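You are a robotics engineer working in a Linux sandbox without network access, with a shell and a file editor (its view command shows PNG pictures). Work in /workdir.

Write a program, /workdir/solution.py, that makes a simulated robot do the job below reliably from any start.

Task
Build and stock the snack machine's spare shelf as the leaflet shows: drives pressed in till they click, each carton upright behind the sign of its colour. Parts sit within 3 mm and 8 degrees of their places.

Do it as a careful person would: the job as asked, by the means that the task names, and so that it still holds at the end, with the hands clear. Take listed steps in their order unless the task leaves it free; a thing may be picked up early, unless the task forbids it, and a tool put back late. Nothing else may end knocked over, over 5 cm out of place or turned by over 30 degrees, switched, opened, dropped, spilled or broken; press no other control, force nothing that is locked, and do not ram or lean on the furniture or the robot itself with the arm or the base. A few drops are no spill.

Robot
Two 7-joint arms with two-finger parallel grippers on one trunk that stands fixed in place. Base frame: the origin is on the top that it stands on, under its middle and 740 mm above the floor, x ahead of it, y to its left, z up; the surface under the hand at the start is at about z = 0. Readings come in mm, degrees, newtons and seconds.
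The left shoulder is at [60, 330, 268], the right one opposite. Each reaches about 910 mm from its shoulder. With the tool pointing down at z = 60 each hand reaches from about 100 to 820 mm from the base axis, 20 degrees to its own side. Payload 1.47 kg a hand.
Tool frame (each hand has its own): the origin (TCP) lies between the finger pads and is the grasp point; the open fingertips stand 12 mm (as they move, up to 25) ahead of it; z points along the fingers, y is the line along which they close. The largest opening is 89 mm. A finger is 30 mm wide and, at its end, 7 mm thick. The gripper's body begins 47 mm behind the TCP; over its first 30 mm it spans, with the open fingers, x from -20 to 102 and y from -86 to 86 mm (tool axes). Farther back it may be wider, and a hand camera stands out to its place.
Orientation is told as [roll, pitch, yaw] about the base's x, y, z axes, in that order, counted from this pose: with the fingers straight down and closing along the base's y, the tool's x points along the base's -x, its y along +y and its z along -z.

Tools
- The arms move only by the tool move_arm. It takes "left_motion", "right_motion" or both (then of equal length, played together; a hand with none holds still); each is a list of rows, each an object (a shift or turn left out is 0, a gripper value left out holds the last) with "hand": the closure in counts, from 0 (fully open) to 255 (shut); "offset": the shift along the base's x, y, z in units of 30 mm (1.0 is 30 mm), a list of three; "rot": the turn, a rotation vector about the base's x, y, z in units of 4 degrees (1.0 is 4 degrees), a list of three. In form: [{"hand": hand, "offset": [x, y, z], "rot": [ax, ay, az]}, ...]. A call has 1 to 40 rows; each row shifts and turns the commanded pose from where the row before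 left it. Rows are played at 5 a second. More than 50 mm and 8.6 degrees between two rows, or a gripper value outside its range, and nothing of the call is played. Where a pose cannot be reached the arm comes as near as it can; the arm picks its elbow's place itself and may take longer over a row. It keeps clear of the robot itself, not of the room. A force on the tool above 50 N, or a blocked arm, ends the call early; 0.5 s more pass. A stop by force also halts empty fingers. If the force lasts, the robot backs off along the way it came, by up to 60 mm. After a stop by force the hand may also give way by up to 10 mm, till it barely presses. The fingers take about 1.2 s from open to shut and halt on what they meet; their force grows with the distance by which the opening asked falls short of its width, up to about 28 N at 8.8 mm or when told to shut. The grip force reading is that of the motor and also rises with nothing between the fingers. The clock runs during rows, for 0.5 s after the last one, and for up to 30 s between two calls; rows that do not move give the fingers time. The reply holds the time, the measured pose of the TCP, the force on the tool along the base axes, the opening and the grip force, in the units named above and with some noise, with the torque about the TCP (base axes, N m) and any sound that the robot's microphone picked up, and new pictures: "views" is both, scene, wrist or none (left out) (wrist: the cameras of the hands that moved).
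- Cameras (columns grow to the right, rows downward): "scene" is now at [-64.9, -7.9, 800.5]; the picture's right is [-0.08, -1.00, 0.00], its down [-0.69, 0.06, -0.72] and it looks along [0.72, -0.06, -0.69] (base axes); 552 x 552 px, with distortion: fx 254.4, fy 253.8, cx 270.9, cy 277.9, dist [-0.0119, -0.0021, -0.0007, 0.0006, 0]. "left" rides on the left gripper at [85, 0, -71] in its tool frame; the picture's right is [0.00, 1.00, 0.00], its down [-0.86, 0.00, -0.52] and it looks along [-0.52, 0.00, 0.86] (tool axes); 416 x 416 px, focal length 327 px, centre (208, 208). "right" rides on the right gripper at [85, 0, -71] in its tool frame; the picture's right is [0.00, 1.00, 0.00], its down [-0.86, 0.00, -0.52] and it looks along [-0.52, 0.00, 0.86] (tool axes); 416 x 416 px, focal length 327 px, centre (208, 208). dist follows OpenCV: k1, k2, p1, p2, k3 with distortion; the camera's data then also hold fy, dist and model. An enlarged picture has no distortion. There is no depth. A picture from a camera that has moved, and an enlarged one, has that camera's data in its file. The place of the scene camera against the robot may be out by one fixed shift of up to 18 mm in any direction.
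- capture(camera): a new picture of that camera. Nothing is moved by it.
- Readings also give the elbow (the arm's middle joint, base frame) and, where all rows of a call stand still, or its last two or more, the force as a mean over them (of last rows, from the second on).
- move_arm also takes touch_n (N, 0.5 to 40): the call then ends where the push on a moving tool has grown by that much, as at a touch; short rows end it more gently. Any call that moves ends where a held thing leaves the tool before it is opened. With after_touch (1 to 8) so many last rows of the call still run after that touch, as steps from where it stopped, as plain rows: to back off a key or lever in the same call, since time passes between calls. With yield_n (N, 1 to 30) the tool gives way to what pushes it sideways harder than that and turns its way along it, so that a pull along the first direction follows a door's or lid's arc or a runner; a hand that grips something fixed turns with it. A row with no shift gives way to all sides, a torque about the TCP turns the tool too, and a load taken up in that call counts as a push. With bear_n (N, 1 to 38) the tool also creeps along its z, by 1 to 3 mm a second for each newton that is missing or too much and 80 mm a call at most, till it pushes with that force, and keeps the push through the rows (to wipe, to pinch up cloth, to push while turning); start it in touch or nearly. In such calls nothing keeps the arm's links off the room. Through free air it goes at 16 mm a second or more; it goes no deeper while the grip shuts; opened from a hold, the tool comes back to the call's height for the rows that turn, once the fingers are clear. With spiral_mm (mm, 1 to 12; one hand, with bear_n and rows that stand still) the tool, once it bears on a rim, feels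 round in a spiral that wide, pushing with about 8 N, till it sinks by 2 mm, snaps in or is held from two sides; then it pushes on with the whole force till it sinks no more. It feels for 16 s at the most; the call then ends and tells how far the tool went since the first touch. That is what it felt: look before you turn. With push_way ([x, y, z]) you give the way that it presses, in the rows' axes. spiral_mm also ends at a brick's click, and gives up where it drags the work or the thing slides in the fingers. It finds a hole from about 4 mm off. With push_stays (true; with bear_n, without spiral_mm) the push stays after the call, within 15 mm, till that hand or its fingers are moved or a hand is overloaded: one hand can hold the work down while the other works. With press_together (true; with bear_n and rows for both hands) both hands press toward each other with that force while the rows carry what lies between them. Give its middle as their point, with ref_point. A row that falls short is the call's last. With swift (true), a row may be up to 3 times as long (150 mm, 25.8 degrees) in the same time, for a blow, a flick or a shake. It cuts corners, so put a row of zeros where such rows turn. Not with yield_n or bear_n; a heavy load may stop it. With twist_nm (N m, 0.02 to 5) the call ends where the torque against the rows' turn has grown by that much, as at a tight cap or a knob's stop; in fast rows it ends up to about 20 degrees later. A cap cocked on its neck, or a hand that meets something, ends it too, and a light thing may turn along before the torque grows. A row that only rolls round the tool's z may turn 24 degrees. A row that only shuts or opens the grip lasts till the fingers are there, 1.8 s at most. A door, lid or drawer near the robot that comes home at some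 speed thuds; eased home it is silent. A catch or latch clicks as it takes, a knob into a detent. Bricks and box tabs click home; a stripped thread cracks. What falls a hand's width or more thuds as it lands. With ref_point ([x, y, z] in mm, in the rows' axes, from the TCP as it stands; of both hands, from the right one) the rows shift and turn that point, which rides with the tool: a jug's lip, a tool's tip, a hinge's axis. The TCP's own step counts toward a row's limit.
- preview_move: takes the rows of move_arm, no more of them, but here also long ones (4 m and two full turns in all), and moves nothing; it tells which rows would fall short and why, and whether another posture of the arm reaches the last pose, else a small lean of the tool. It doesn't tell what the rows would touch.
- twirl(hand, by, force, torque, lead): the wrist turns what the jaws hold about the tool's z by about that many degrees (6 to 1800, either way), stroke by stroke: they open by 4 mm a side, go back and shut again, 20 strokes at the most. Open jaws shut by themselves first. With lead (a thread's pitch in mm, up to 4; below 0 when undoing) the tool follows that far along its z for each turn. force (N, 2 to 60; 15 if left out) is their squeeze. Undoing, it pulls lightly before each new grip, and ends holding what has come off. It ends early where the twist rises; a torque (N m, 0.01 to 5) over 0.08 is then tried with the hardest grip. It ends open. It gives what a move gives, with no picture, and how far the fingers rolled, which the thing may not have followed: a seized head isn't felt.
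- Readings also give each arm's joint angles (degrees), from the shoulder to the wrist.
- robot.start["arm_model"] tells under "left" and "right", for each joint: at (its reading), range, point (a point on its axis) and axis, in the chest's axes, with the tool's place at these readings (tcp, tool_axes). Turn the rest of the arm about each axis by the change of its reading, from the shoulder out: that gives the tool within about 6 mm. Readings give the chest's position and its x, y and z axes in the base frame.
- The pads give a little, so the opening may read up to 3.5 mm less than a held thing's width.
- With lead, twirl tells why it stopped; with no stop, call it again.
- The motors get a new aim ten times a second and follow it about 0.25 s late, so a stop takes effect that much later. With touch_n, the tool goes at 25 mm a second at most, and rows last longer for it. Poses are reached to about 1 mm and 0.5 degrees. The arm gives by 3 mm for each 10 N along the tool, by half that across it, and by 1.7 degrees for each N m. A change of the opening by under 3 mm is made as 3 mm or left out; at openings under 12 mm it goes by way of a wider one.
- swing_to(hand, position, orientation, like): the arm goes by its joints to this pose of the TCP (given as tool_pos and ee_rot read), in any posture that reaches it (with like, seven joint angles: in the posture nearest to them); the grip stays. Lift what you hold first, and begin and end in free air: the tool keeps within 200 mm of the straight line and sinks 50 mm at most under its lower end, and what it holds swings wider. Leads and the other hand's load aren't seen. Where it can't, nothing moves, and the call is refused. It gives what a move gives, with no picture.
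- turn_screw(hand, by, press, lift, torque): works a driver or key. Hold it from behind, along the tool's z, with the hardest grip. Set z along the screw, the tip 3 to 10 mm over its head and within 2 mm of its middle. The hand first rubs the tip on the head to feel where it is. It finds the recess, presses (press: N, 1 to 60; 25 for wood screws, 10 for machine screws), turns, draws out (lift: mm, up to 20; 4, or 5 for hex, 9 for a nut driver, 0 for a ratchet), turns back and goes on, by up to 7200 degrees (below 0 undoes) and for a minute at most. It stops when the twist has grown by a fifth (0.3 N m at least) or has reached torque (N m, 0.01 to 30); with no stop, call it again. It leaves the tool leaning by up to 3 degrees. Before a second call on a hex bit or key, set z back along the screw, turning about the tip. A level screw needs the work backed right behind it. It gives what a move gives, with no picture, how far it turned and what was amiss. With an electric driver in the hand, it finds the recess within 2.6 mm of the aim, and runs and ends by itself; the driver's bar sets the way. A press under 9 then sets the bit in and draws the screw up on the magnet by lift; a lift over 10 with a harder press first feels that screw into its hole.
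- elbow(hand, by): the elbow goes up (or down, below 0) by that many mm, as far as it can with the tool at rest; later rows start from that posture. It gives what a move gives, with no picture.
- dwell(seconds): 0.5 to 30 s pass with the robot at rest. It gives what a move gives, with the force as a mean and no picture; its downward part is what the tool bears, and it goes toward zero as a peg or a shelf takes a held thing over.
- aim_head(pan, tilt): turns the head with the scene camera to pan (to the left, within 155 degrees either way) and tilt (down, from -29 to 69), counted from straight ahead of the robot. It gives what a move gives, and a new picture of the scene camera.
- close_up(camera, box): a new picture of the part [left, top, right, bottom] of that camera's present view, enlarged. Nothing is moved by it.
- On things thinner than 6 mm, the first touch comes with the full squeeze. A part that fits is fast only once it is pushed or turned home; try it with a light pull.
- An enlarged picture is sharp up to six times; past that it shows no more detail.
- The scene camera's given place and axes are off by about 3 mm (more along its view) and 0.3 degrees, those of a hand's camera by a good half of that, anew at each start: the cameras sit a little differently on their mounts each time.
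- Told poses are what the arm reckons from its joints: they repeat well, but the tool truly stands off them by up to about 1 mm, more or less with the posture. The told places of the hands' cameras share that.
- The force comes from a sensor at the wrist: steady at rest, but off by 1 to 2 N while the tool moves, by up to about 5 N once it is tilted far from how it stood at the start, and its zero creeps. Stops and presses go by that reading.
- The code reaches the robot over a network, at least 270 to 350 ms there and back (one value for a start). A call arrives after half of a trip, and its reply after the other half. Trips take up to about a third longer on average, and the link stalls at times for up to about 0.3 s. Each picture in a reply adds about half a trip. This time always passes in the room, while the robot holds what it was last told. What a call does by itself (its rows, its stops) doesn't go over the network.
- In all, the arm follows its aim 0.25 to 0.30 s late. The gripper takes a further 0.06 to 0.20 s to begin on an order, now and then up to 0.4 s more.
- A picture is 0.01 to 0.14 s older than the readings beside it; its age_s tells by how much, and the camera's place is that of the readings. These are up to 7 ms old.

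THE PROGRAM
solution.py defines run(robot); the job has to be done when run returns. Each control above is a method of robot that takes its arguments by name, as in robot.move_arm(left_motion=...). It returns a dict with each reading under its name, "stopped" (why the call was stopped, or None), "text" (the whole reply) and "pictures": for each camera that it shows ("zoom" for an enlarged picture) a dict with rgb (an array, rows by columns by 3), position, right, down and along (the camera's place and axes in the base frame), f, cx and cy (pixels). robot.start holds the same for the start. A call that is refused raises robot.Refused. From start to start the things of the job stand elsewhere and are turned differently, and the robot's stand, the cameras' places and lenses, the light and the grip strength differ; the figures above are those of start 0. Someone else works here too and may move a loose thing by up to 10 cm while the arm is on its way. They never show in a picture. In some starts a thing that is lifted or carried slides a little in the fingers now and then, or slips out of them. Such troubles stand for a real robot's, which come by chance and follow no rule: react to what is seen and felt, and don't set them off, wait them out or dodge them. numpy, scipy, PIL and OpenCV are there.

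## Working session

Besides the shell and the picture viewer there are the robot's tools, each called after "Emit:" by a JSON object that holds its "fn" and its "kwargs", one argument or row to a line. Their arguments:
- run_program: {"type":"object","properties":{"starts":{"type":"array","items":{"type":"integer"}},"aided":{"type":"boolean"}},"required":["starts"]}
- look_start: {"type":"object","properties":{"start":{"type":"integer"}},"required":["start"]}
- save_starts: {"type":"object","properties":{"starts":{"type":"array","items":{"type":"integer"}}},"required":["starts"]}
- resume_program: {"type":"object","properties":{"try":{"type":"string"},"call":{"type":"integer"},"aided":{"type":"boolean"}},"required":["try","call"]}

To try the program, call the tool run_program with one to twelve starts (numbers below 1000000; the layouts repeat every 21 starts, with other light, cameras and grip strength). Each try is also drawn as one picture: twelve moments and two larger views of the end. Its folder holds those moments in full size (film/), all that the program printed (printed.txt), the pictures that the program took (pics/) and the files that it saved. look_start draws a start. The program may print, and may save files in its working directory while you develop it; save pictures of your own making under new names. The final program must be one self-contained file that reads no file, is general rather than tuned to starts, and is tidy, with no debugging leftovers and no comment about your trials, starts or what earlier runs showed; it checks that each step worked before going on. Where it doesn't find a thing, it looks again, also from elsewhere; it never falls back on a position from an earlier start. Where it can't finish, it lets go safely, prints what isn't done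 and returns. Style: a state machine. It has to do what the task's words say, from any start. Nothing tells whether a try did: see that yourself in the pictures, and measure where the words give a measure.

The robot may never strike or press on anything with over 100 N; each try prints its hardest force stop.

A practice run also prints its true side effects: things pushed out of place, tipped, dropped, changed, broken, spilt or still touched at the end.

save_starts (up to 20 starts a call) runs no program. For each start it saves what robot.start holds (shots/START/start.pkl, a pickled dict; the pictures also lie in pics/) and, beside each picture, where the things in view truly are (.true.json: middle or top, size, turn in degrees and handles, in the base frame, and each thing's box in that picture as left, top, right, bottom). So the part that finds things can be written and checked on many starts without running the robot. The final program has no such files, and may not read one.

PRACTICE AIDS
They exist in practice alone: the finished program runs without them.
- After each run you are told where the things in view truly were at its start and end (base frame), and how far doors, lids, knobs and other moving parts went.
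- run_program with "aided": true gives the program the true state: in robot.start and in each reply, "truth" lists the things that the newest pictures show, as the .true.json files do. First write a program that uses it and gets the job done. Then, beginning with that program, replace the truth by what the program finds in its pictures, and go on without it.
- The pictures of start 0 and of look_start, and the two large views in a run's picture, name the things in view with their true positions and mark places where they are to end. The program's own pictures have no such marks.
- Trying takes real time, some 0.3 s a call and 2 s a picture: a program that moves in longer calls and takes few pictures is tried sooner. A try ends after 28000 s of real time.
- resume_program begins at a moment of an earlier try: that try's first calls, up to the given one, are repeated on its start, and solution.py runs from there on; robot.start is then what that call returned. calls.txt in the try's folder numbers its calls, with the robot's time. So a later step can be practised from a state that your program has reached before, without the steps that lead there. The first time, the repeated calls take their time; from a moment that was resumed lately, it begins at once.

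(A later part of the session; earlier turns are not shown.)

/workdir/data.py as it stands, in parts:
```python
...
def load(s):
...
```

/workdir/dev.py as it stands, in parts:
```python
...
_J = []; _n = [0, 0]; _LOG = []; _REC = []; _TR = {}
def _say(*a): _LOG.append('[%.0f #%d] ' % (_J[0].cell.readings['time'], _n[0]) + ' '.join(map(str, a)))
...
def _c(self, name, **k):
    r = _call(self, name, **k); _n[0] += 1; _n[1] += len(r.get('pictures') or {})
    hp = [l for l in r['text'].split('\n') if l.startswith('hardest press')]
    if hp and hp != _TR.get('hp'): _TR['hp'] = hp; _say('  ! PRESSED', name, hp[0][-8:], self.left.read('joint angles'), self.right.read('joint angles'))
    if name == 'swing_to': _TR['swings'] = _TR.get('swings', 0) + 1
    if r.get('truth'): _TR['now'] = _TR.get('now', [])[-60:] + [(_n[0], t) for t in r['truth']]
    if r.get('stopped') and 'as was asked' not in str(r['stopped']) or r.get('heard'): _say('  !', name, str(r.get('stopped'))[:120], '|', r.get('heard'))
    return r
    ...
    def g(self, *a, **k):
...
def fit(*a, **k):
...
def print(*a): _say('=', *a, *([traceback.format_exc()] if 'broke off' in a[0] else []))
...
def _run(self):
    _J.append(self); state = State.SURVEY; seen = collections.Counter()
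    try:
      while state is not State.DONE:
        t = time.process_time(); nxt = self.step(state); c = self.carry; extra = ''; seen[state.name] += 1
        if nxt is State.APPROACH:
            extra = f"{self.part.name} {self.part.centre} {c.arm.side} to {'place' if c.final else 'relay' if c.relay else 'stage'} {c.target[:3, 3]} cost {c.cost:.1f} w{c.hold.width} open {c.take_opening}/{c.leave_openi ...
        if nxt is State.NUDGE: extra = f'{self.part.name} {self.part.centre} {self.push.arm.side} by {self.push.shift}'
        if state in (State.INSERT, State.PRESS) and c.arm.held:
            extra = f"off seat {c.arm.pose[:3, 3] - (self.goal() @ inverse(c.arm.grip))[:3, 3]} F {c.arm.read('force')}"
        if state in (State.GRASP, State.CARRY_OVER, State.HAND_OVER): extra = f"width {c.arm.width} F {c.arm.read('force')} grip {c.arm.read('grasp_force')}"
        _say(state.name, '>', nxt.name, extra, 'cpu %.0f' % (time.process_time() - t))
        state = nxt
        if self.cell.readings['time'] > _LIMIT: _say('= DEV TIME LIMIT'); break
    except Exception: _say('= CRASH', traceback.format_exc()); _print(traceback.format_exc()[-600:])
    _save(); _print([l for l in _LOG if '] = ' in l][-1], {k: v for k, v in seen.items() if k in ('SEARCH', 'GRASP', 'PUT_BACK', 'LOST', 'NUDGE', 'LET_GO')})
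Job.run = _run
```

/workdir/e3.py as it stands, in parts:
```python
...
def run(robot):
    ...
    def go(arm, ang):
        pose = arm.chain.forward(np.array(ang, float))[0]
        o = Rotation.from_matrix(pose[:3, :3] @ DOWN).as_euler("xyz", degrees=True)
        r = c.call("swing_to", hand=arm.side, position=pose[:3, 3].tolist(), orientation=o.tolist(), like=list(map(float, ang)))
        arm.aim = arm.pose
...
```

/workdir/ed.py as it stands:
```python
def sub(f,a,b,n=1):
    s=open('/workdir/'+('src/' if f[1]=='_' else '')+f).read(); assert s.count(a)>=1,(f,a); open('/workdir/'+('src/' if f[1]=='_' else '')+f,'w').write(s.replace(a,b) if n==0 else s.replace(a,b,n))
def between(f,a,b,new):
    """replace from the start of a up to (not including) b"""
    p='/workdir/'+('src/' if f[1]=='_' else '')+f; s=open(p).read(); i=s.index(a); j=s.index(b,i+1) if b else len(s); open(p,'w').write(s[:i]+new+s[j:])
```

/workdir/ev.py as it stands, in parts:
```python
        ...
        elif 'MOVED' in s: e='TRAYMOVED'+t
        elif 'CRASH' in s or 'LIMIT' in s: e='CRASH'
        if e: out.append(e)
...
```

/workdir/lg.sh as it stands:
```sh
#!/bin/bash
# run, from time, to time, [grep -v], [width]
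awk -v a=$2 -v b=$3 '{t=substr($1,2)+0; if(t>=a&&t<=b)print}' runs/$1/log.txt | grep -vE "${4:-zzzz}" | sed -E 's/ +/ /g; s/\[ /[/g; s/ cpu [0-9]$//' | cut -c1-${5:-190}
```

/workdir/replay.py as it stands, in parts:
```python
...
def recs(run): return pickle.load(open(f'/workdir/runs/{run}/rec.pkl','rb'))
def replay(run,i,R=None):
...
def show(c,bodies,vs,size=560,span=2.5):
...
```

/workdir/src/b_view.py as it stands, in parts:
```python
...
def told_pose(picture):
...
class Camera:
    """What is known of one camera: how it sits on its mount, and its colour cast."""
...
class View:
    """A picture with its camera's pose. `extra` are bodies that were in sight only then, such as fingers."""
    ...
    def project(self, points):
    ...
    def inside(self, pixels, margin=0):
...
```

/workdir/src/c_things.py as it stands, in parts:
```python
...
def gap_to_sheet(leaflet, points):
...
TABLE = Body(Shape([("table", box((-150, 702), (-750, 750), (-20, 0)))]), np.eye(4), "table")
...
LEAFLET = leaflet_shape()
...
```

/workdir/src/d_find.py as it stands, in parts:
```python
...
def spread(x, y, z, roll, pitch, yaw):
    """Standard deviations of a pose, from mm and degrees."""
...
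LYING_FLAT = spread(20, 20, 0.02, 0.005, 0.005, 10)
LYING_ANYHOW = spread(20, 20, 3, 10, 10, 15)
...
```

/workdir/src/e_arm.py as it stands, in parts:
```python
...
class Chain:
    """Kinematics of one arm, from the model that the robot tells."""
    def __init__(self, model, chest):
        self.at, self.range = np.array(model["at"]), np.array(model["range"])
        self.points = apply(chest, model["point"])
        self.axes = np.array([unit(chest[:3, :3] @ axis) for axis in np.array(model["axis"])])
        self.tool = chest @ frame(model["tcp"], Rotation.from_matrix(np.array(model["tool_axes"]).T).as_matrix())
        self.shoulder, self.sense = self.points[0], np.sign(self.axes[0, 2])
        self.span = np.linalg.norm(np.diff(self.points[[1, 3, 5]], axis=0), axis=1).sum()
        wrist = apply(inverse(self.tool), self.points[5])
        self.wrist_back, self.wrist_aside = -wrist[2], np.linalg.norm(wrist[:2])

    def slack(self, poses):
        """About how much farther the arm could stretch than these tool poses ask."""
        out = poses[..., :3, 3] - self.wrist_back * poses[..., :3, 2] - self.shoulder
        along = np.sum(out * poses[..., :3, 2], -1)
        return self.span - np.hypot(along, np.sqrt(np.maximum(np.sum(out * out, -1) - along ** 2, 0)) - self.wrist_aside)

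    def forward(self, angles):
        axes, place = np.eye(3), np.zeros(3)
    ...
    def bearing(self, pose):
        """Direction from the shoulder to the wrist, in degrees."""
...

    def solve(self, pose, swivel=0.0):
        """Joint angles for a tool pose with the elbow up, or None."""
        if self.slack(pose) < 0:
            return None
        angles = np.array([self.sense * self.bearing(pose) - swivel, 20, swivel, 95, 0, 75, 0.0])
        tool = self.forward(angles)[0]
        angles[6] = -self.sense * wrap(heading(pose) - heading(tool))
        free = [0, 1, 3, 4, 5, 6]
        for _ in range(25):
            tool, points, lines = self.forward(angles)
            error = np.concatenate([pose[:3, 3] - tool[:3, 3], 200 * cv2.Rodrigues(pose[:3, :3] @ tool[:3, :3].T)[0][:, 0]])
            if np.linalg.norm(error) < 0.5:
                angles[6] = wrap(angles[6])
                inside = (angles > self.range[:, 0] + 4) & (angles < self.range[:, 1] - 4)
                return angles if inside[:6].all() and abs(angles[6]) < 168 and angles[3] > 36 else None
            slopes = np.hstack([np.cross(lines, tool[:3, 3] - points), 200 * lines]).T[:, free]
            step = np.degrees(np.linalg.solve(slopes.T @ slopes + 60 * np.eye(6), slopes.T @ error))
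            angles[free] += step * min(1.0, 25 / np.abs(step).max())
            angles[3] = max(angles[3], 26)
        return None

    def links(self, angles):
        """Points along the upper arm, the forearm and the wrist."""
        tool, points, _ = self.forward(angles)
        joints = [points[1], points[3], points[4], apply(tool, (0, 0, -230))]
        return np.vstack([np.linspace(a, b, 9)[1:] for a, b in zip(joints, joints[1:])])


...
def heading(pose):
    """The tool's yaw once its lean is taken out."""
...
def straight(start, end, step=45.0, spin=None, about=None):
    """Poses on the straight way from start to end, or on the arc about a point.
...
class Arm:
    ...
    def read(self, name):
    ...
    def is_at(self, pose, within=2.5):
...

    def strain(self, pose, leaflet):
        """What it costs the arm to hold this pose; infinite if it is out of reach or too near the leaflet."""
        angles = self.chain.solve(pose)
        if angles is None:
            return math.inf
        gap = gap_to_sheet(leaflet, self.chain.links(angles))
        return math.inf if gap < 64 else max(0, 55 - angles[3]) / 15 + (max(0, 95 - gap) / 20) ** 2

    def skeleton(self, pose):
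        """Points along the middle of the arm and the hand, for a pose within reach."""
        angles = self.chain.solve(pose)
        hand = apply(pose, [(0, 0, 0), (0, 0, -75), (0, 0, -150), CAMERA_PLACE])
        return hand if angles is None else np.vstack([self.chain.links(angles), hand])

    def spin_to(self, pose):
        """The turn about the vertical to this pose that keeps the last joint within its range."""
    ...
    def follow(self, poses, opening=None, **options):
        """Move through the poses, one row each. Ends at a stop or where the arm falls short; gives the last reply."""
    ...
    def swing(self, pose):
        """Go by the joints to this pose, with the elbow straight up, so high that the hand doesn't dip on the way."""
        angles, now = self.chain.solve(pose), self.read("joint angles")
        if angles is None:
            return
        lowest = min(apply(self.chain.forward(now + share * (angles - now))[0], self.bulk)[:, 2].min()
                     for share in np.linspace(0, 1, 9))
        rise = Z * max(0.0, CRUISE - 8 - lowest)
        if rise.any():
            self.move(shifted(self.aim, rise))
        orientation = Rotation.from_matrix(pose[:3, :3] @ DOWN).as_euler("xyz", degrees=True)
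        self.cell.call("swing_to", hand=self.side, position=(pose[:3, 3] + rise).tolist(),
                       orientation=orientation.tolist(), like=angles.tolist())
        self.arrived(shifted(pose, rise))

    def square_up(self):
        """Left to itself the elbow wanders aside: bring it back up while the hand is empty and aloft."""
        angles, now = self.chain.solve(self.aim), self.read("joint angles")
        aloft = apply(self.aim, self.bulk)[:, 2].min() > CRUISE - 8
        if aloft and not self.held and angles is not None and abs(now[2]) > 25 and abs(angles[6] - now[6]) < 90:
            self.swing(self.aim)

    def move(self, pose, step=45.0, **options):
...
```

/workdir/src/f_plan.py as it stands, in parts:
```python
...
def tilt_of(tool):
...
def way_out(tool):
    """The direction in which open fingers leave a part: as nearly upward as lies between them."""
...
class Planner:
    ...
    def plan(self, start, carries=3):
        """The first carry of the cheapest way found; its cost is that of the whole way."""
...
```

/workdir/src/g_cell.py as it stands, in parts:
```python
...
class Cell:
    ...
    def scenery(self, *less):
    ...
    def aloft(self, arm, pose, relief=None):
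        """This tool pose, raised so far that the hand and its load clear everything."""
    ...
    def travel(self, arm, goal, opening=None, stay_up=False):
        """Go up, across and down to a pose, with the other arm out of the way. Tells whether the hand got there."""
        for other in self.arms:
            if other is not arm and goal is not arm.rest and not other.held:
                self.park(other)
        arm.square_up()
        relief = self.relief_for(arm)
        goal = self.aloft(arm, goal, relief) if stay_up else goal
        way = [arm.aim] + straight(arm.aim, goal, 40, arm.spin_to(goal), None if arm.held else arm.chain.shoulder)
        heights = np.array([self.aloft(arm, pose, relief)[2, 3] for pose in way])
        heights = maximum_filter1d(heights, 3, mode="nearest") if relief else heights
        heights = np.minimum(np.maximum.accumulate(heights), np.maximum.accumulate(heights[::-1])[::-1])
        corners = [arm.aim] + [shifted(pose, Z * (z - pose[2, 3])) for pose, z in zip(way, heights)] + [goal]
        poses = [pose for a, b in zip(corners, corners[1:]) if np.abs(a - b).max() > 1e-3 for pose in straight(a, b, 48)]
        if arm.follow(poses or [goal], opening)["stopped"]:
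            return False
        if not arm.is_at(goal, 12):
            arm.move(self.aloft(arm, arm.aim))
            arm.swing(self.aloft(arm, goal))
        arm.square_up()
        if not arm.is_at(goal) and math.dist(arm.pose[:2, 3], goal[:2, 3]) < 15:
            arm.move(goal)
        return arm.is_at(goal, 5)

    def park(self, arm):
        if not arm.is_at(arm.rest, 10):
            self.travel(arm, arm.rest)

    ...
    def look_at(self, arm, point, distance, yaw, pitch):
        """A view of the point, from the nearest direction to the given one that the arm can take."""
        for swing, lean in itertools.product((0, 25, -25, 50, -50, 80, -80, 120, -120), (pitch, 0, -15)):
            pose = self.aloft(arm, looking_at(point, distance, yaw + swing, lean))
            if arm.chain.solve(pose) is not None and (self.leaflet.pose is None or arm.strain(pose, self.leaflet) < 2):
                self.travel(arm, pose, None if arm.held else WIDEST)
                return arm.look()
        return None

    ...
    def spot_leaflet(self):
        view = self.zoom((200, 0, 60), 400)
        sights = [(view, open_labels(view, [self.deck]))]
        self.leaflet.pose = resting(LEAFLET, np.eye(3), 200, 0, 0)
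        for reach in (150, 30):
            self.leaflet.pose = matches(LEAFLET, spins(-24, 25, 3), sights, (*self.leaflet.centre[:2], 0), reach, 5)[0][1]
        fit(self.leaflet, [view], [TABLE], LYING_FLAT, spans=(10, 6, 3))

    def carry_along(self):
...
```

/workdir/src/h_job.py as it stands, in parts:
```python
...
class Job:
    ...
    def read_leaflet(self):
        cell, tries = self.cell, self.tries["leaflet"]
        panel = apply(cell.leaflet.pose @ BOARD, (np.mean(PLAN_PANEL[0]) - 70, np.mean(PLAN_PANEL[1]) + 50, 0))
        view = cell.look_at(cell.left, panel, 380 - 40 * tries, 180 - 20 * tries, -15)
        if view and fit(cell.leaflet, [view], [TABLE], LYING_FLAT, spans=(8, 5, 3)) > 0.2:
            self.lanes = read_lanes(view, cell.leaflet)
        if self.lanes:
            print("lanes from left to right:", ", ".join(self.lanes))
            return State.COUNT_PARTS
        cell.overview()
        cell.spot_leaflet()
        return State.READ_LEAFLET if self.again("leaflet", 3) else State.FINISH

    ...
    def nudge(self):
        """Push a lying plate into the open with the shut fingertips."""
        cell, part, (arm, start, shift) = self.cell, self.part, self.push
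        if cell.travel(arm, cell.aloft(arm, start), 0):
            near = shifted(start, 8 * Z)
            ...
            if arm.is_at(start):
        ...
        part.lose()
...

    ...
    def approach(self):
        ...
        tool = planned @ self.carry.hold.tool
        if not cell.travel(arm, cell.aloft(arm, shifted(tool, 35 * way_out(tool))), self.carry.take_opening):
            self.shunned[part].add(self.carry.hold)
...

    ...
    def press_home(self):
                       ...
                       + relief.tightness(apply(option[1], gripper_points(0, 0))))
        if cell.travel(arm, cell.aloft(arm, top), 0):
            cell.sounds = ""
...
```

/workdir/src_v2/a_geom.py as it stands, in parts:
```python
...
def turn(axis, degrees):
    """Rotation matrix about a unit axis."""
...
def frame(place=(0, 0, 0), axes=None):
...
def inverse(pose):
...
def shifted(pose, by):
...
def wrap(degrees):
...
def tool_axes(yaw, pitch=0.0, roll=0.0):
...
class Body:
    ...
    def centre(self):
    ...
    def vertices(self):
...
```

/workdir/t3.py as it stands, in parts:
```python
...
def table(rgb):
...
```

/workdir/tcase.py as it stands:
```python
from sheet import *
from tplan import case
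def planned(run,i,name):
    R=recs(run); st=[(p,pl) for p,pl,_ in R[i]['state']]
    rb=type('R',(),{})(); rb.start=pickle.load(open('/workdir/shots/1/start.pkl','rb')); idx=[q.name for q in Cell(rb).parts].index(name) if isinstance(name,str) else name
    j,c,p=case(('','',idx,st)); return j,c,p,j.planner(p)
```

View /workdir/v/a.png

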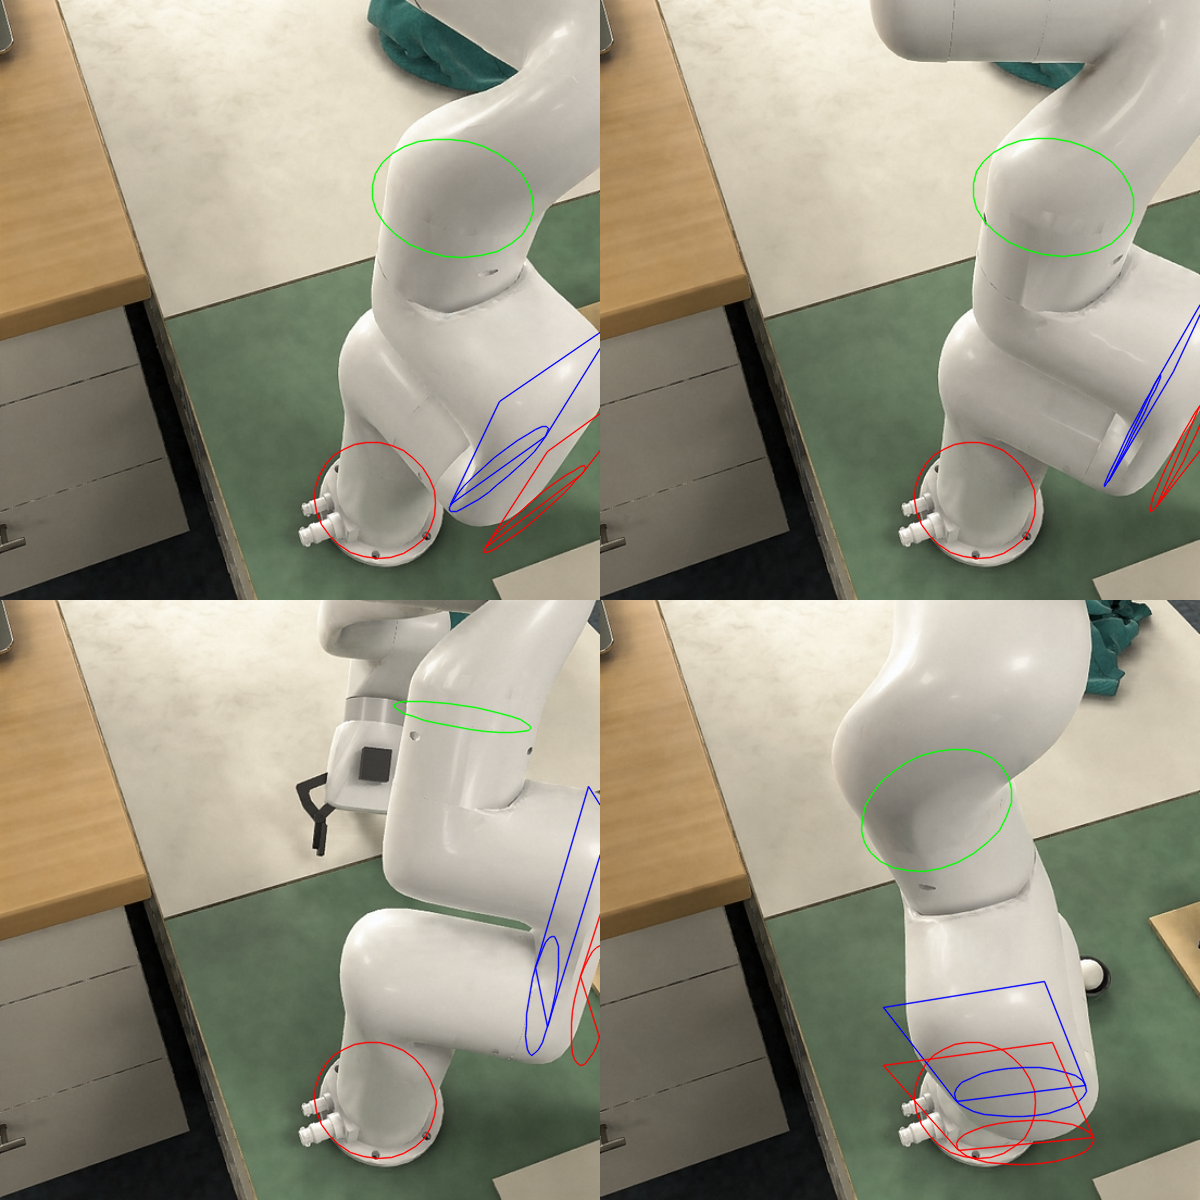

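```bash
cd /workdir; ls runs/021_start46/pics | head -24 | tr '\n' ' '; python3 - <<'E'
from replay import *
c,p,vs,r=replay('021_start46',3)
files=sorted(glob.glob('runs/021_start46/pics/*.png'),key=lambda f:int(os.path.basename(f).split('_')[0]))
ims=[]
head=[m for R in recs('021_start46') for m in R['views'] if m[1][2,3]>700][0][2]
for f in files[:16]:
    try: d=json.load(open(f.replace('.png','.json')))
    except Exception as e: print(f,e); continue
    rgb=cv2.imread(f)[:,:,::-1]; d['rgb']=rgb
    if 'f' not in d: print(d.keys()); break
    cam=Camera(); cam.mount=head if d['position'][2]>700 else np.eye(4); v=View(d,cam,told_pose(d))
    if not v.inside(v.project(c.leaflet.centre[None])).all() or 'dist' in d: continue
    im=cv2.resize(rgb[:,:,::-1],(700,700)); sc=700/rgb.shape[0]
    for a,b in c.leaflet.vertices[LEAFLET.edges]: cv2.line(im,*np.int32((v.project(np.array([a,b]))+.5)*sc),(0,0,255),1,cv2.LINE_AA)
    ims.append(im); print(f,d['position'])
cv2.imwrite('v/a.png',np.hstack([ims[0],ims[-1]]))
E
```

```text
000_left.json 000_left.png 000_right.json 000_right.png 000_scene.json 000_scene.png 005_scene.json 005_scene.png 006_zoom.json 006_zoom.png 007_zoom.json 007_zoom.png 008_zoom.json 008_zoom.png 011_right.json 011_right.png 015_right.json 015_right.png 017_right.json 017_right.png 022_left.json 022_left.png 026_left.json 026_left.png runs/021_start46/pics/006_zoom.png [-80.1, -0.2, 780.1]
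runs/021_start46/pics/007_zoom.png [-80.1, -0.2, 780.1]
runs/021_start46/pics/008_zoom.png [-80.1, -0.2, 780.1]
runs/021_start46/pics/032_left.png [484.8, 104.2, 354.9]
```

View /workdir/v/a.png

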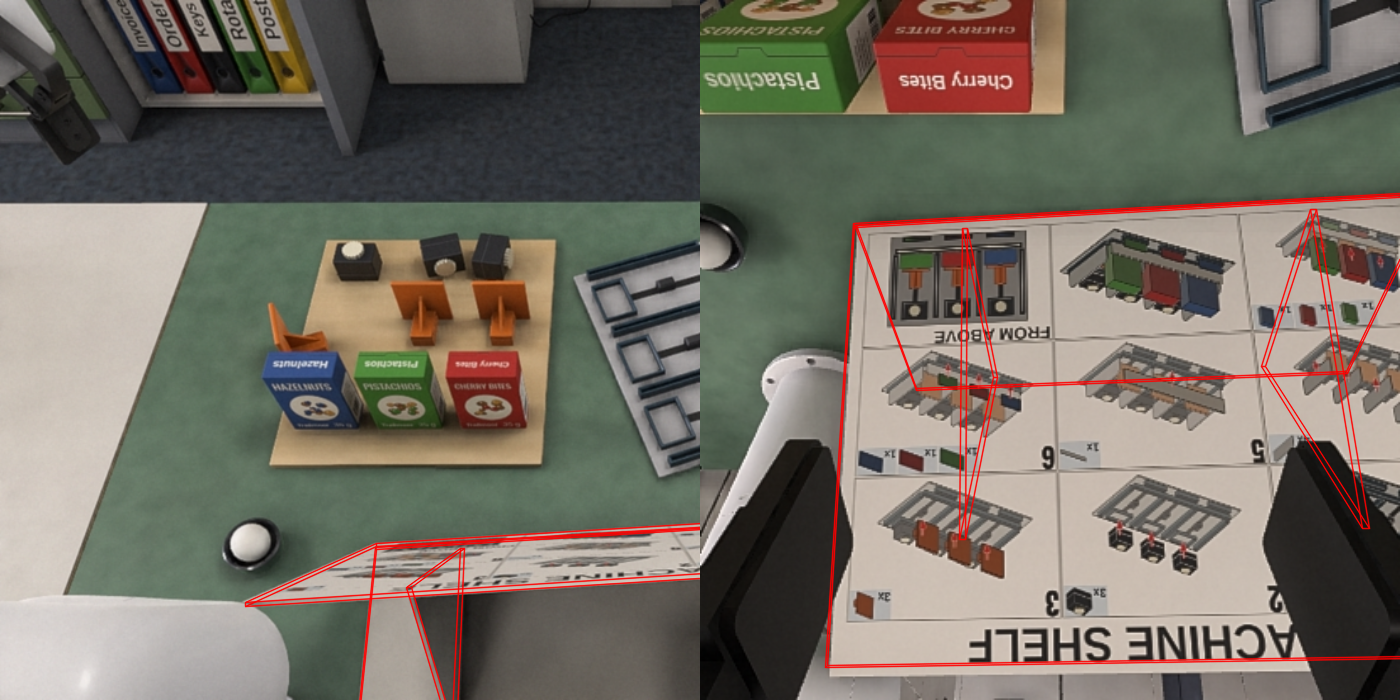

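```bash
cd /workdir; cat > tik.py <<'E'
from replay import *
out,log,model=pickle.load(open('runs/022_start7/e3.pkl','rb'))
st=pickle.load(open('shots/7/start.pkl','rb')); C={s:Chain(model[s],frame(st["chest position"], np.array(st["chest axes"]).T)) for s in ('left','right')}
def pred(ch,ang,a0,poses,W=np.ones(7),n=2):
    ang=np.array(ang,float); off=inverse(a0)@ch.forward(ang)[0]
    for a,b in zip([a0]+poses,poses):
        for pose in straight(a,b,24)[:]:
            for _ in range(n):
                tool,points,lines=ch.forward(ang); g=pose@off
                e=np.concatenate([g[:3,3]-tool[:3,3],200*cv2.Rodrigues(g[:3,:3]@tool[:3,:3].T)[0][:,0]])
                J=np.hstack([np.cross(lines,tool[:3,3]-points),200*lines]).T*W
                ang+=np.degrees(W*(J.T@np.linalg.solve(J@J.T+60*np.eye(6),e)))
    return ang
if __name__=='__main__':
    run=None
    for side,a0,poses,j0,j1,pose,text in log:
        if side=='left':
            p=pred(C[side],j0,a0,poses); run=pred(C[side],j0 if run is None else run,a0,poses); print(j1.round(),(p-j1).round(1)[[0,2]],(run-j1).round()[[0,2]])
E
python3 tik.py
```

```text
[ -6.  -6.   4. 110.   0.  76. -62.] [-0.3  0.4] [-0.  0.]
[ -0.  14.  10.  96.  -2.  70. -80.] [-0.1  0.1] [-0.  1.]
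[   2.   13.   12.   98.  -16.   70. -100.] [-0.1 -0.1] [-0.  0.]
[   5.   14.   15.   99.  -29.   71. -121.] [ 0.1 -0. ] [-0.  0.]
[   6.   15.   16.   99.  -36.   73. -131.] [0.1 0.1] [-0.  0.]
[  -4.   19.   16.   89.   -6.   78. -138.] [ 0.1 -0.3] [-0.  0.]
[ -13.   30.   16.   75.   17.   93. -135.] [ 0.3 -0.3] [ 0. -0.]
[ -21.   47.   18.   61.   35.  110. -122.] [ 0.2 -0.6] [ 0. -1.]
[  -4.   21.   18.   90.   26.   81. -100.] [ 0.6 -0.6] [ 1. -1.]
[ 20.  20.  19.  90.   1.  71. -56.] [ 0.4 -0.3] [ 1. -1.]
[ 27.  24.  18.  84.  -8.  74. -44.] [-0.1  0.2] [ 1. -1.]
[ 17.   1.  11. 112.  -0.  67. -33.] [ 0.2 -0.4] [ 2. -2.]
[  6. -13.   1. 127.   0.  66. -24.] [ 0.1 -0. ] [ 2. -2.]
[ -3. -15.  -7. 129.  -2.  66. -18.] [ 0. -0.] [ 2. -2.]
[  4. -14.  -5. 132.  -2.  54. -40.] [-0.1 -0.2] [ 2. -2.]
[ 11. -10.  -2. 133.  -4.  40. -62.] [0.  0.3] [ 2. -2.]
[ 15.  -3.   1. 131. -14.  29. -78.] [ 0.1 -0.1] [ 2. -2.]
[ 16.   1.   2. 128. -23.  24. -84.] [ 0.1 -0. ] [ 2. -2.]
[  12.    3.    2.  124.   28.   32. -108.] [ 0.1 -0.2] [ 2. -2.]
[   5.    9.   -1.  116.   52.   53. -107.] [ 0.3 -0.3] [ 2. -3.]
[ -2.  20.  -2. 107.  64.  76. -95.] [ 0.4 -0.4] [ 3. -3.]
[ -2.  -2.  -8. 114.  34.  77. -67.] [ 0.4 -0.4] [ 3. -3.]
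[ -7. -17.  -6. 113.   5.  85. -47.] [-0.1  0.2] [ 4. -3.]
[ -9. -20.  -6. 114.  -2.  86. -44.] [-0.1  0. ] [ 3. -3.]
```

```bash
cd /workdir; cp -r src src_v3; python3 - <<'E'
from ed import *
sub('e_arm.py','''        self.wrist_back, self.wrist_aside = -wrist[2], np.linalg.norm(wrist[:2])
''','''        self.wrist_back, self.wrist_aside = -wrist[2], np.linalg.norm(wrist[:2])
        self.least = 25.0  # under this angle of the first joint, the shoulder's housing may meet the leaflet

    def keep_off(self, leaflet):
        """Set the bound for the first joint from where the leaflet stands."""
        housing = np.linspace(0, 90, 7)[:, None] * self.sense * Y
        self.least = next((angle + 1.0 for angle in range(60, -90, -1)
                           if gap_to_sheet(leaflet, self.shoulder + housing @ turn(Z, self.sense * angle).T) < 57), -90.0)
''')
between('e_arm.py','    def solve(self, pose, swivel=0.0):','    def links(self, angles):','''    def correction(self, angles, pose, joints):
        """The least turn of these joints toward a tool pose, and how far off the tool is."""
        tool, points, lines = self.forward(angles)
        error = np.concatenate([pose[:3, 3] - tool[:3, 3], 200 * cv2.Rodrigues(pose[:3, :3] @ tool[:3, :3].T)[0][:, 0]])
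        slopes = np.hstack([np.cross(lines, tool[:3, 3] - points), 200 * lines]).T * joints
        step = np.degrees(slopes.T @ np.linalg.solve(slopes @ slopes.T + 60 * np.eye(6), error))
        return step * min(1.0, 25 / max(np.abs(step).max(), 1e-9)), np.linalg.norm(error)

    def converge(self, angles, pose, fixed):
        """The joint angles near these for a tool pose, with one joint fixed, or None."""
        for _ in range(25):
            step, error = self.correction(angles, pose, np.arange(7) != fixed)
            if error < 0.5:
                return angles
            angles = angles + step
            angles[3] = max(angles[3], 26)
        return None

    def solve(self, pose):
        """Joint angles for a tool pose, with the elbow as straight up as the leaflet allows, or None."""
        if self.slack(pose) < 0:
            return None
        angles = np.array([self.sense * self.bearing(pose), 20, 0, 95, 0, 75, 0.0])
        angles[6] = -self.sense * wrap(heading(pose) - heading(self.forward(angles)[0]))
        angles = self.converge(angles, pose, 2)
        if angles is not None and angles[0] < self.least + 8:
            angles = self.converge(angles + (self.least + 8 - angles[0]) * np.array([1, 0, -1, 0, 0, 0, 0]), pose, 0)
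        if angles is None:
            return None
        angles[6] = wrap(angles[6])
        inside = (angles > self.range[:, 0] + 4) & (angles < self.range[:, 1] - 4)
        return angles if inside[:6].all() and abs(angles[6]) < 168 and angles[3] > 36 else None

    def track(self, angles, poses):
        """The joint angles that the robot will pick along these poses: it turns its joints as little as it can."""
        for pose in poses:
            for _ in range(3):
                angles = angles + self.correction(angles, pose, 1)[0]
            yield angles

''')
between('e_arm.py','    def strain(self, pose, leaflet):','    def skeleton(self, pose):','''    def room(self, angles, leaflet):
        """How far the links are from the leaflet, and from the height of the things on the table."""
        links = self.chain.links(angles)
        return min(links[:16, 2].min() - 90, math.inf if leaflet.pose is None else gap_to_sheet(leaflet, links))

    def strain(self, pose, leaflet):
        """What it costs the arm to hold this pose; infinite if it is out of reach or leaves the links too little room."""
        angles = self.chain.solve(pose)
        room = 0 if angles is None else self.room(angles, leaflet)
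        if room < 64:
            return math.inf
        return max(0, 55 - angles[3]) / 15 + max(0, 20 - abs(angles[5])) / 8 + (max(0, 95 - room) / 20) ** 2

    def safe_rows(self, poses, leaflet):
        """How many of these poses the arm can follow before it comes too near anything or its elbow swings out."""
        safe = (angles[0] > self.chain.least + 2 and self.room(angles, leaflet) > 60 and angles[2] < 40
                for angles in self.chain.track(self.read("joint angles"), poses))
        return sum(itertools.takewhile(bool, safe))

''')
sub('e_arm.py','with the elbow straight up, so high','with the elbow up, so high')
sub('e_arm.py','abs(now[2]) > 25 and','abs(angles[2] - now[2]) > 25 and')
between('g_cell.py','        goal = self.aloft(arm, goal, relief) if stay_up else goal','    def park(self, arm):','''        end = self.aloft(arm, goal, relief) if stay_up else goal
        way = [arm.aim] + straight(arm.aim, end, 40, arm.spin_to(end), None if arm.held else arm.chain.shoulder)
        heights = np.array([self.aloft(arm, pose, relief)[2, 3] for pose in way])
        heights = maximum_filter1d(heights, 3, mode="nearest") if relief else heights
        heights = np.minimum(np.maximum.accumulate(heights), np.maximum.accumulate(heights[::-1])[::-1])
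        corners = [arm.aim] + [shifted(pose, Z * (z - pose[2, 3])) for pose, z in zip(way, heights)] + [end]
        poses = [pose for a, b in zip(corners, corners[1:]) if np.abs(a - b).max() > 1e-3 for pose in straight(a, b, 48)]
        whole = poses + straight(end, goal)
        safe = arm.safe_rows(whole, self.leaflet)
        if arm.follow(poses[:safe] or [arm.aim], opening)["stopped"]:
            return False
        if safe < len(whole) or not arm.is_at(end, 12):
            arm.move(self.aloft(arm, arm.aim))
            arm.swing(self.aloft(arm, end))
        arm.square_up()
        if not arm.is_at(end) and math.dist(arm.pose[:2, 3], end[:2, 3]) < 15:
            arm.move(end)
        return arm.is_at(end, 5)

''')
sub('g_cell.py','''        """Go up, across and down to a pose, with the other arm out of the way. Tells whether the hand got there."""''',
'''        """Go up, across and down to a pose, with the other arm out of the way. Tells whether the hand got there.

        Where rows would bring the arm's links too near something, the rest of the way is gone by the joints.
        """''')
sub('g_cell.py','(self.leaflet.pose is None or arm.strain(pose, self.leaflet) < 2)','arm.strain(pose, self.leaflet) < 2')
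sub('g_cell.py','if arm.chain.solve(pose) is not None and arm.strain','if arm.strain')
sub('g_cell.py','''        fit(self.leaflet, [view], [TABLE], LYING_FLAT, spans=(10, 6, 3))
''','''        fit(self.leaflet, [view], [TABLE], LYING_FLAT, spans=(10, 6, 3))
''')
sub('h_job.py','''            print("lanes from left to right:", ", ".join(self.lanes))
''','''            print("lanes from left to right:", ", ".join(self.lanes))
            for arm in cell.arms:
                arm.chain.keep_off(cell.leaflet)
''')
sub('h_job.py','cell.travel(arm, cell.aloft(arm, start), 0)','cell.travel(arm, start, 0, stay_up=True)')
sub('h_job.py','cell.travel(arm, cell.aloft(arm, shifted(tool, 35 * way_out(tool))), self.carry.take_opening)','cell.travel(arm, shifted(tool, 10 * way_out(tool)), self.carry.take_opening, stay_up=True)')
sub('h_job.py','cell.travel(arm, cell.aloft(arm, top), 0)','cell.travel(arm, top, 0, stay_up=True)')
E
grep -n "solve(" src/*.py; sed -n '/def look_at/,/return None/p' src/g_cell.py; cat tplan.py
```

```text
src/d_find.py:48:        for step, (thing, _, about, _) in zip(-np.linalg.solve(matrix, vector).reshape(-1, 6), unknowns):
src/e_arm.py:49:        step = np.degrees(slopes.T @ np.linalg.solve(slopes @ slopes.T + 60 * np.eye(6), error))
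src/e_arm.py:62:    def solve(self, pose):
src/e_arm.py:189:        angles = self.chain.solve(pose)
src/e_arm.py:203:        angles = self.chain.solve(pose)
src/e_arm.py:210:        angles = self.chain.solve(pose)
src/e_arm.py:243:        angles, now = self.chain.solve(pose), self.read("joint angles")
src/e_arm.py:258:        angles, now = self.chain.solve(self.aim), self.read("joint angles")
    def look_at(self, arm, point, distance, yaw, pitch):
        """A view of the point, from the nearest direction to the given one that the arm can take."""
        for swing, lean in itertools.product((0, 25, -25, 50, -50, 80, -80, 120, -120), (pitch, 0, -15)):
            pose = self.aloft(arm, looking_at(point, distance, yaw + swing, lean))
            if arm.strain(pose, self.leaflet) < 2:
                self.travel(arm, pose, None if arm.held else WIDEST)
                return arm.look()
        return None
from sheet import *
class _R: pass
def case(C):
    run,name,idx,st=C; rb=_R(); rb.start=pickle.load(open('/workdir/shots/1/start.pkl','rb')); j=Job(rb); c=j.cell; j.lanes=['blue','red','green']
    for b,(pose,place) in zip([c.deck,c.leaflet,c.tray,c.rack]+c.parts,st):
        b.pose=pose
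        if isinstance(b,Part): b.place=place
    p=c.parts[idx]
    for q in c.parts:
        if q is not p and q.place is None and q.pose is not None and (level_at([c.deck],*q.centre[:2]) or q.kind.thin and c.slot_of(q) is None): q.pose=None
    return j,c,p
if __name__=='__main__':
  for k,C in pickle.load(open(f'cases{sys.argv[1]}.pkl','rb')).items():
    if len(sys.argv)>2 and str(k) not in sys.argv[2:]: continue
    j,c,p=case(C); t0=time.time(); pl=j.planner(p); t=pl.plan(p.pose,3)
    print(k,p.name[-4:],'g%d'%len(pl.goals) if not pl.goals else '','NONE' +str((lambda d:d and (d.arm.side,d.shift))(pl.nudge(p.pose))) if not t else ('F' if t.final else 'R' if t.relay else 'S')+'%.0f'%t.cost,'%.0fs'%(time.time()-t0) if time.time()-t0>4 else '',end='| ',flush=True)
```

```bash
cd /workdir; python3 - <<'E'
from ed import *
sub('tplan.py',"    p=c.parts[idx]\n","    p=c.parts[idx]\n    for a in c.arms: a.chain.keep_off(c.leaflet)\n")
E
python3 - <<'E'
from tcase import *
for run,i in (('021_start44',68),('021_start46',28)):
    R=recs(run); j,c,p,pl=planned(run,i,R[i]['part'])
    print([a.chain.least for a in c.arms],[a.chain.solve(a.rest) for a in c.arms])
    t0=time.time(); car=pl.plan(p.pose); a=p.pose@car.hold.tool; b=car.target@car.hold.tool; ch=car.arm.chain
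    print(' plan',car.arm.side,round(car.cost,1),round(time.time()-t0,1),a[:3,3],round(tilt_of(a)),round(heading(a)),'->',b[:3,3],round(tilt_of(b)),round(heading(b)))
    for t in (a,shifted(a,120*Z),shifted(b,120*Z),b):
        an=ch.solve(t); print('   ',an,round(car.arm.room(an,c.leaflet)))
    an=list(ch.track(ch.solve(shifted(a,120*Z)),straight(shifted(a,120*Z),a)))[-1]; print('  down',an)
c.left.chain.least=25; print(c.left.chain.solve(c.left.rest))
for least in (-90,6,25):
  c.left.chain.least=least; o=[]
  for x,y in ((395,320),(395,430),(500,430),(600,430),(690,330),(450,560)):
    t=frame((x,y,30),tool_axes(90)); up=shifted(t,130*Z); an=c.left.chain.solve(up); an2=c.left.chain.solve(t)
    o.append(None if an is None else (an[[0,2]].round().tolist(),list(c.left.chain.track(an,straight(up,t)))[-1][[0,2]].round().tolist(),round(c.left.strain(t,c.leaflet),1)))
  print(least,o)
E
```

```text
[-90.0, -8.0] [array([-15.5, -19.7,   0. , 113.5,   0. ,  86.2, -45.5]), array([  0. , -20.2, -12.3, 113.3,  -4.2,  86.5, -41.3])]
 plan left 11.7 5.1 [588.1 171.   44. ] 50 150 -> [576.1 132.   41.3] 40 30
    [  15.7   24.     0.   125.8  150.    21.6 -160.8] 167
    [  19.9    7.7    0.   127.9  124.5    9.1 -131.2] 174
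    [ 30.1  11.5   0.  122.4 -59.3  40.4 -74.8] 170
    [ 28.8  27.    0.  120.4 -76.5  34.4 -54.6] 157
  down [  22.4   24.    -6.5  126.3  148.3   22.9 -156.9]
[7.0, -90.0] [array([ 15. , -22. , -23.9, 113.2,  -8.8,  87.1, -36.9]), array([-15.5, -19.7,   0. , 113.4,  -0. ,  86.2, -45.5])]
 plan left 10.4 0.9 [593.4 223.3  52.2] 30 16 -> [590.  259.2  34.4] 60 90
    [ 15.   22.   -6.  126.8 -69.7  10.9 -87.6] 95
    [  15.     5.1   -2.1  129.9  -38.    22.5 -118.9] 102
    [  15.    33.6  -35.5  103.4   71.9   92.2 -138.7] 94
    [  15.    49.7  -35.4  100.7   80.8   91.5 -149.3] 88
  down [ 20.9  22.3 -12.2 127.3 -66.2   9.  -89.7]
[ 33.  -26.3 -36.7 112.9 -15.3  88.8 -30.4]
-90 [([2.0, 0.0], [2.0, -0.0], 0.0), ([-17.0, 0.0], [-17.0, -0.0], 0.0), ([-13.0, 0.0], [-13.0, 0.0], 0.0), ([-10.0, 0.0], [-10.0, 0.0], 0.0), ([0.0, 0.0], [0.0, 0.0], np.float64(0.0)), ([-31.0, 0.0], [-31.0, 0.0], 0.0)]
6 [([14.0, -12.0], [16.0, -14.0], 0.0), ([14.0, -30.0], [19.0, -35.0], 0.0), ([14.0, -27.0], [11.0, -23.0], 0.0), ([14.0, -28.0], [11.0, -23.0], np.float64(0.0)), ([14.0, -19.0], [13.0, -17.0], np.float64(0.1)), ([14.0, -45.0], [8.0, -37.0], 0.0)]
25 [([33.0, -31.0], [40.0, -38.0], 0.0), ([33.0, -48.0], [51.0, -65.0], 0.0), ([33.0, -46.0], [26.0, -38.0], np.float64(0.0)), ([33.0, -51.0], [27.0, -41.0], np.float64(0.3)), ([33.0, -50.0], [31.0, -44.0], np.float64(1.3)), ([33.0, -64.0], [19.0, -48.0], np.float64(0.1))]
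```

```bash
cd /workdir; python3 - <<'E'
from ed import *
sub('dev.py',"    if name == 'swing_to':","""    if self.leaflet.pose is not None and _J and _J[0].lanes:
        for a in self.arms:
            q = a.read('joint angles'); m = (q[0] - a.chain.least, a.room(q, self.leaflet)); o = _TR.get(a.side, (99, 999)); _TR[a.side] = np.minimum(m, o)
            if m[0] < min(-2, o[0]) or m[1] < min(55, o[1]): _say('  NEAR', a.side, np.array(m), q)
    if name == 'swing_to':""")
sub('dev.py',"'LET_GO')})","'LET_GO')}, _TR.get('left'), _TR.get('right'), _TR.get('swings'), _TR.get('hp', ''))")
sub('ev.py',"        elif 'CRASH' in s","        elif s.startswith('NEAR'): e='NEAR'+t\n        elif 'CRASH' in s")
E
./lg.sh 021_start52 640 960 'follow_deck|trays' 200 | head -40
```

```text
[647 #299] confirm r87 guard True 1.0 [539.5 -275.4 25. ] moved [-0.3 0.1 -0. 0. -0.1 -0. ] | err [-0.4 0.5 -0. ] tilt 0 yaw 90.0
[647 #299] APPROACH > GRASP
[657 #303] GRASP > LOST width 0.5 F [0.4 0.1 -0.4] grip 0.8
[657 #303] = guard slipped out of the fingers
[658 #304] ! move_arm stopped in row 1 (right hand): the held thing left the tool; the commanded pose is now the measured one | None
[658 #304] SHORT right [0.1 -0.1 -71.1 -0.1 -0.1 0.1] [26.8 16.6 -20.6 125.1 9. 39.3 90. ] [0.4 0. -0.7] ['stopped in row 1 (right hand): the held thing left the tool; the commanded pose is now the me
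[658 #304] LOST > CHOOSE
[658 #304] CHOOSE > SEARCH
[679 #314] confirm r89 red sign True 0.95 [599.7 -360.6 22. ] moved [-0.2 -0.3 0. -0. -0.1 0.2] | err [-0.6 0.3 -0. ] tilt 0 yaw 90.0
[679 #314] confirm r90 green sign True 0.97 [599.7 -275.8 22. ] moved [0.1 -0.3 0. 0. 0.1 0. ] | err [-0.8 0.3 -0. ] tilt 0 yaw 90.0
[679 #314] confirm r91 blue sign True 0.97 [600.3 -190.6 22. ] moved [0.5 -0.1 -0. 0. 0.7 -0.1] | err [-0.6 -0.3 -0. ] tilt 0 yaw 90.0
[679 #314] refresh r88 found | missing guard
[699 #320] refresh r92 found | missing guard
[719 #328] refresh r93 found | missing guard
[730 #333] confirm r95 blue sign True 0.98 [600. -190.5 22. ] moved [-0.3 0.1 0. -0. -0.6 0. ] | err [-0.5 0. -0. ] tilt 0 yaw 90.0
[730 #333] refresh r94 found | missing guard
[743 #338] refresh r96 found | missing guard
[759 #344] refresh r97 found | missing guard
[780 #353] confirm r99 red carton True 0.88 [393.3 248.9 55.5] moved [-0.4 -0.2 -0.2 -0. -0. -0.1] | err [-1.1 1.7 -0.5] tilt 0 yaw 90.0
[780 #353] confirm r100 green carton True 0.85 [393.8 333.8 55.5] moved [-0.1 -0.3 -0.5 0. -0. -0.4] | err [-1.2 1.2 -0.5] tilt 0 yaw 90.0
[780 #353] confirm r101 blue carton True 0.93 [393.8 418.7 55.5] moved [-0.1 0.1 -0.6 0. -0. -0.1] | err [-1.3 1.2 -0.5] tilt 0 yaw 90.0
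[780 #353] refresh r98 found | missing guard
[798 #359] confirm r103 red carton True 0.84 [393.4 249.7 55.5] moved [0.1 0.7 -0.2 0. 0. 0.2] | err [-0.3 1.6 -0.5] tilt 0 yaw 90.0
[798 #359] refresh r102 found | missing guard
[819 #366] refresh r104 found | missing guard
[839 #372] refresh r105 found | missing guard
[839 #372] SEARCH > CHOOSE cpu 29
[839 #372] CHOOSE > SEARCH
[860 #381] confirm r107 red sign True 0.95 [599.7 -360.5 22. ] moved [0.1 0. -0. 0. 0. 0.2] | err [-0.5 0.3 -0. ] tilt 0 yaw 90.0
[860 #381] confirm r108 green sign True 0.95 [599.8 -275.8 22. ] moved [0.1 -0.1 -0. 0. 0. -0. ] | err [-0.8 0.2 -0. ] tilt 0 yaw 90.0
[860 #381] confirm r109 blue sign True 0.96 [600.2 -190.6 22. ] moved [0.2 -0.1 -0. -0. 0.1 -0.1] | err [-0.6 -0.2 -0. ] tilt 0 yaw 90.0
[860 #381] refresh r106 found | missing guard
[882 #388] refresh r110 found | missing guard
[899 #395] refresh r111 found | missing guard
[913 #400] confirm r113 blue sign True 0.98 [600. -190.6 22. ] moved [-0.2 -0. 0. -0. -0.1 -0.1] | err [-0.6 -0. -0. ] tilt 0 yaw 90.0
[913 #400] refresh r112 found | missing guard
[925 #405] refresh r114 found | missing guard
[939 #410] refresh r115 found | missing guard
[959 #417] confirm r117 red carton True 0.88 [393.9 249.2 55.5] moved [0.5 -0.5 -0.2 -0. -0. -0.3] | err [-0.8 1.1 -0.5] tilt 0 yaw 90.0
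[959 #417] confirm r118 green carton True 0.85 [394. 334.1 55.5] moved [0.1 0.2 -0.4 -0. 0. 0.1] | err [-1. 1. -0.5] tilt 0 yaw 90.0
```

```bash
cd /workdir; ./lg.sh 021_start50 770 900 'follow_deck|trays' 210 | grep -v "confirm.*True" | head -40; python3 - <<'E'
from sheet import *
R=recs('021_start50')
idx=[i for i,r in enumerate(R) if r['name']=='confirm' and r['part'] is not None and len(r['views'])==2 and r['views'][1][1][2,3]>700 and R[i]['state'][4+r['part']][0][2,2]<.5]
print(idx)
E
```

```text
[770 #357] INJECTED drop divider row 4 of 14 [462.9 -181.4 144. ]
[770 #357] CARRY_OVER > LOST width 0.0 F [-0.1 0.5 -0.6] grip 23.1
[770 #357] = divider slipped out of the fingers
[772 #358] LOST > CHOOSE
[772 #358] CHOOSE > SEARCH
[790 #367] refresh r103 found divider [453.5 -155.8 2. ] [-0.0, 1.0, 0.01] | missing 
[790 #367] SEARCH > CHOOSE
[790 #367] CHOOSE > NUDGE divider [453.5 -155.8 2. ] right by [-94.9 -3.4 0. ]
[807 #369] touch right at [539.5 -162.8 24.2] short [0.3 -1.1 0.4] F [-0.5 0.7 0.2] T [-0.13, -0.06, 0.01]
[814 #371] NUDGE > CHOOSE
[814 #371] CHOOSE > SEARCH
[836 #381] refresh r107 found divider [364.5 -154. 2.1] [0.0, -1.0, 0.01] | missing 
[836 #381] SEARCH > CHOOSE
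[836 #381] CHOOSE > APPROACH divider [364.5 -154. 2.1] right to relay [510. 0. 125.4] cost 5.7 w48 open 64/60 tilt 1/45 tcp [-57. -23.5 24. ]
[843 #384] APPROACH > CHOOSE
[843 #384] CHOOSE > NUDGE divider [364.9 -154. 5.3] right by [-19.8 2.6 0. ]
[862 #389] NUDGE > CHOOSE
[862 #389] CHOOSE > SEARCH
[884 #399] refresh r109 found divider [364.8 -154. 1.9] [-0.0, -1.0, 0.02] | missing 
[884 #399] SEARCH > CHOOSE
[884 #399] CHOOSE > APPROACH divider [364.8 -154. 1.9] right to relay [510. 0. 125.4] cost 5.7 w48 open 64/60 tilt 1/45 tcp [-57. -23.5 24. ]
[890 #402] APPROACH > CHOOSE
[890 #402] CHOOSE > NUDGE divider [364.9 -153.9 5.3] right by [-19.8 2.6 0. ]
[17, 22, 33, 108, 110, 112, 114, 116, 118, 120, 124]
```

```bash
cd /workdir; grep "confirm r108\|confirm r110" runs/021_start50/log.txt | cut -c1-200; python3 - <<'E'
from sheet import *
c,p,vs,r=replay('021_start50',108)
before=p.pose
ims=show(c,[p],vs,500)
o=c.scenery(p)
s=fit(p,vs,o,LYING_ANYHOW,spans=(7,5,3,2),drift=True); print('free',s,p.centre,p.pose[2,:3].round(2).tolist(),p.vertices[:,2].min())
ims+=show(c,[p],vs,500)
p.pose=before; s=fit(p,vs,o,spread(20,20,.5,.01,.01,10),spans=(3,2),drift=True); print('flat',s,p.centre)
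cv2.imwrite('v/a.png',np.vstack([np.hstack(ims[:2]),np.hstack(ims[2:])]))
E
```

```text
[843 #384]    confirm r108 divider True 0.97 [ 364.9 -154.     5.3] moved [ 0.3 -0.3  0.2  6.2 -1.5  0. ] | err [-0.1 -3.2  0.4] tilt 90 yaw -102.0
[890 #402]    confirm r110 divider True 0.97 [ 364.9 -153.9    5.3] moved [ 0.  -0.3  0.4  5.8 -1.6  0. ] | err [-0.  -3.2  0.5] tilt 90 yaw -102.0
free 0.9730941704035875 [ 364.9 -154.     2.3] [0.01, -0.99, 0.13] -2.990905429042569
flat 0.9915611814345991 [ 365.2 -153.8    1.9]
```

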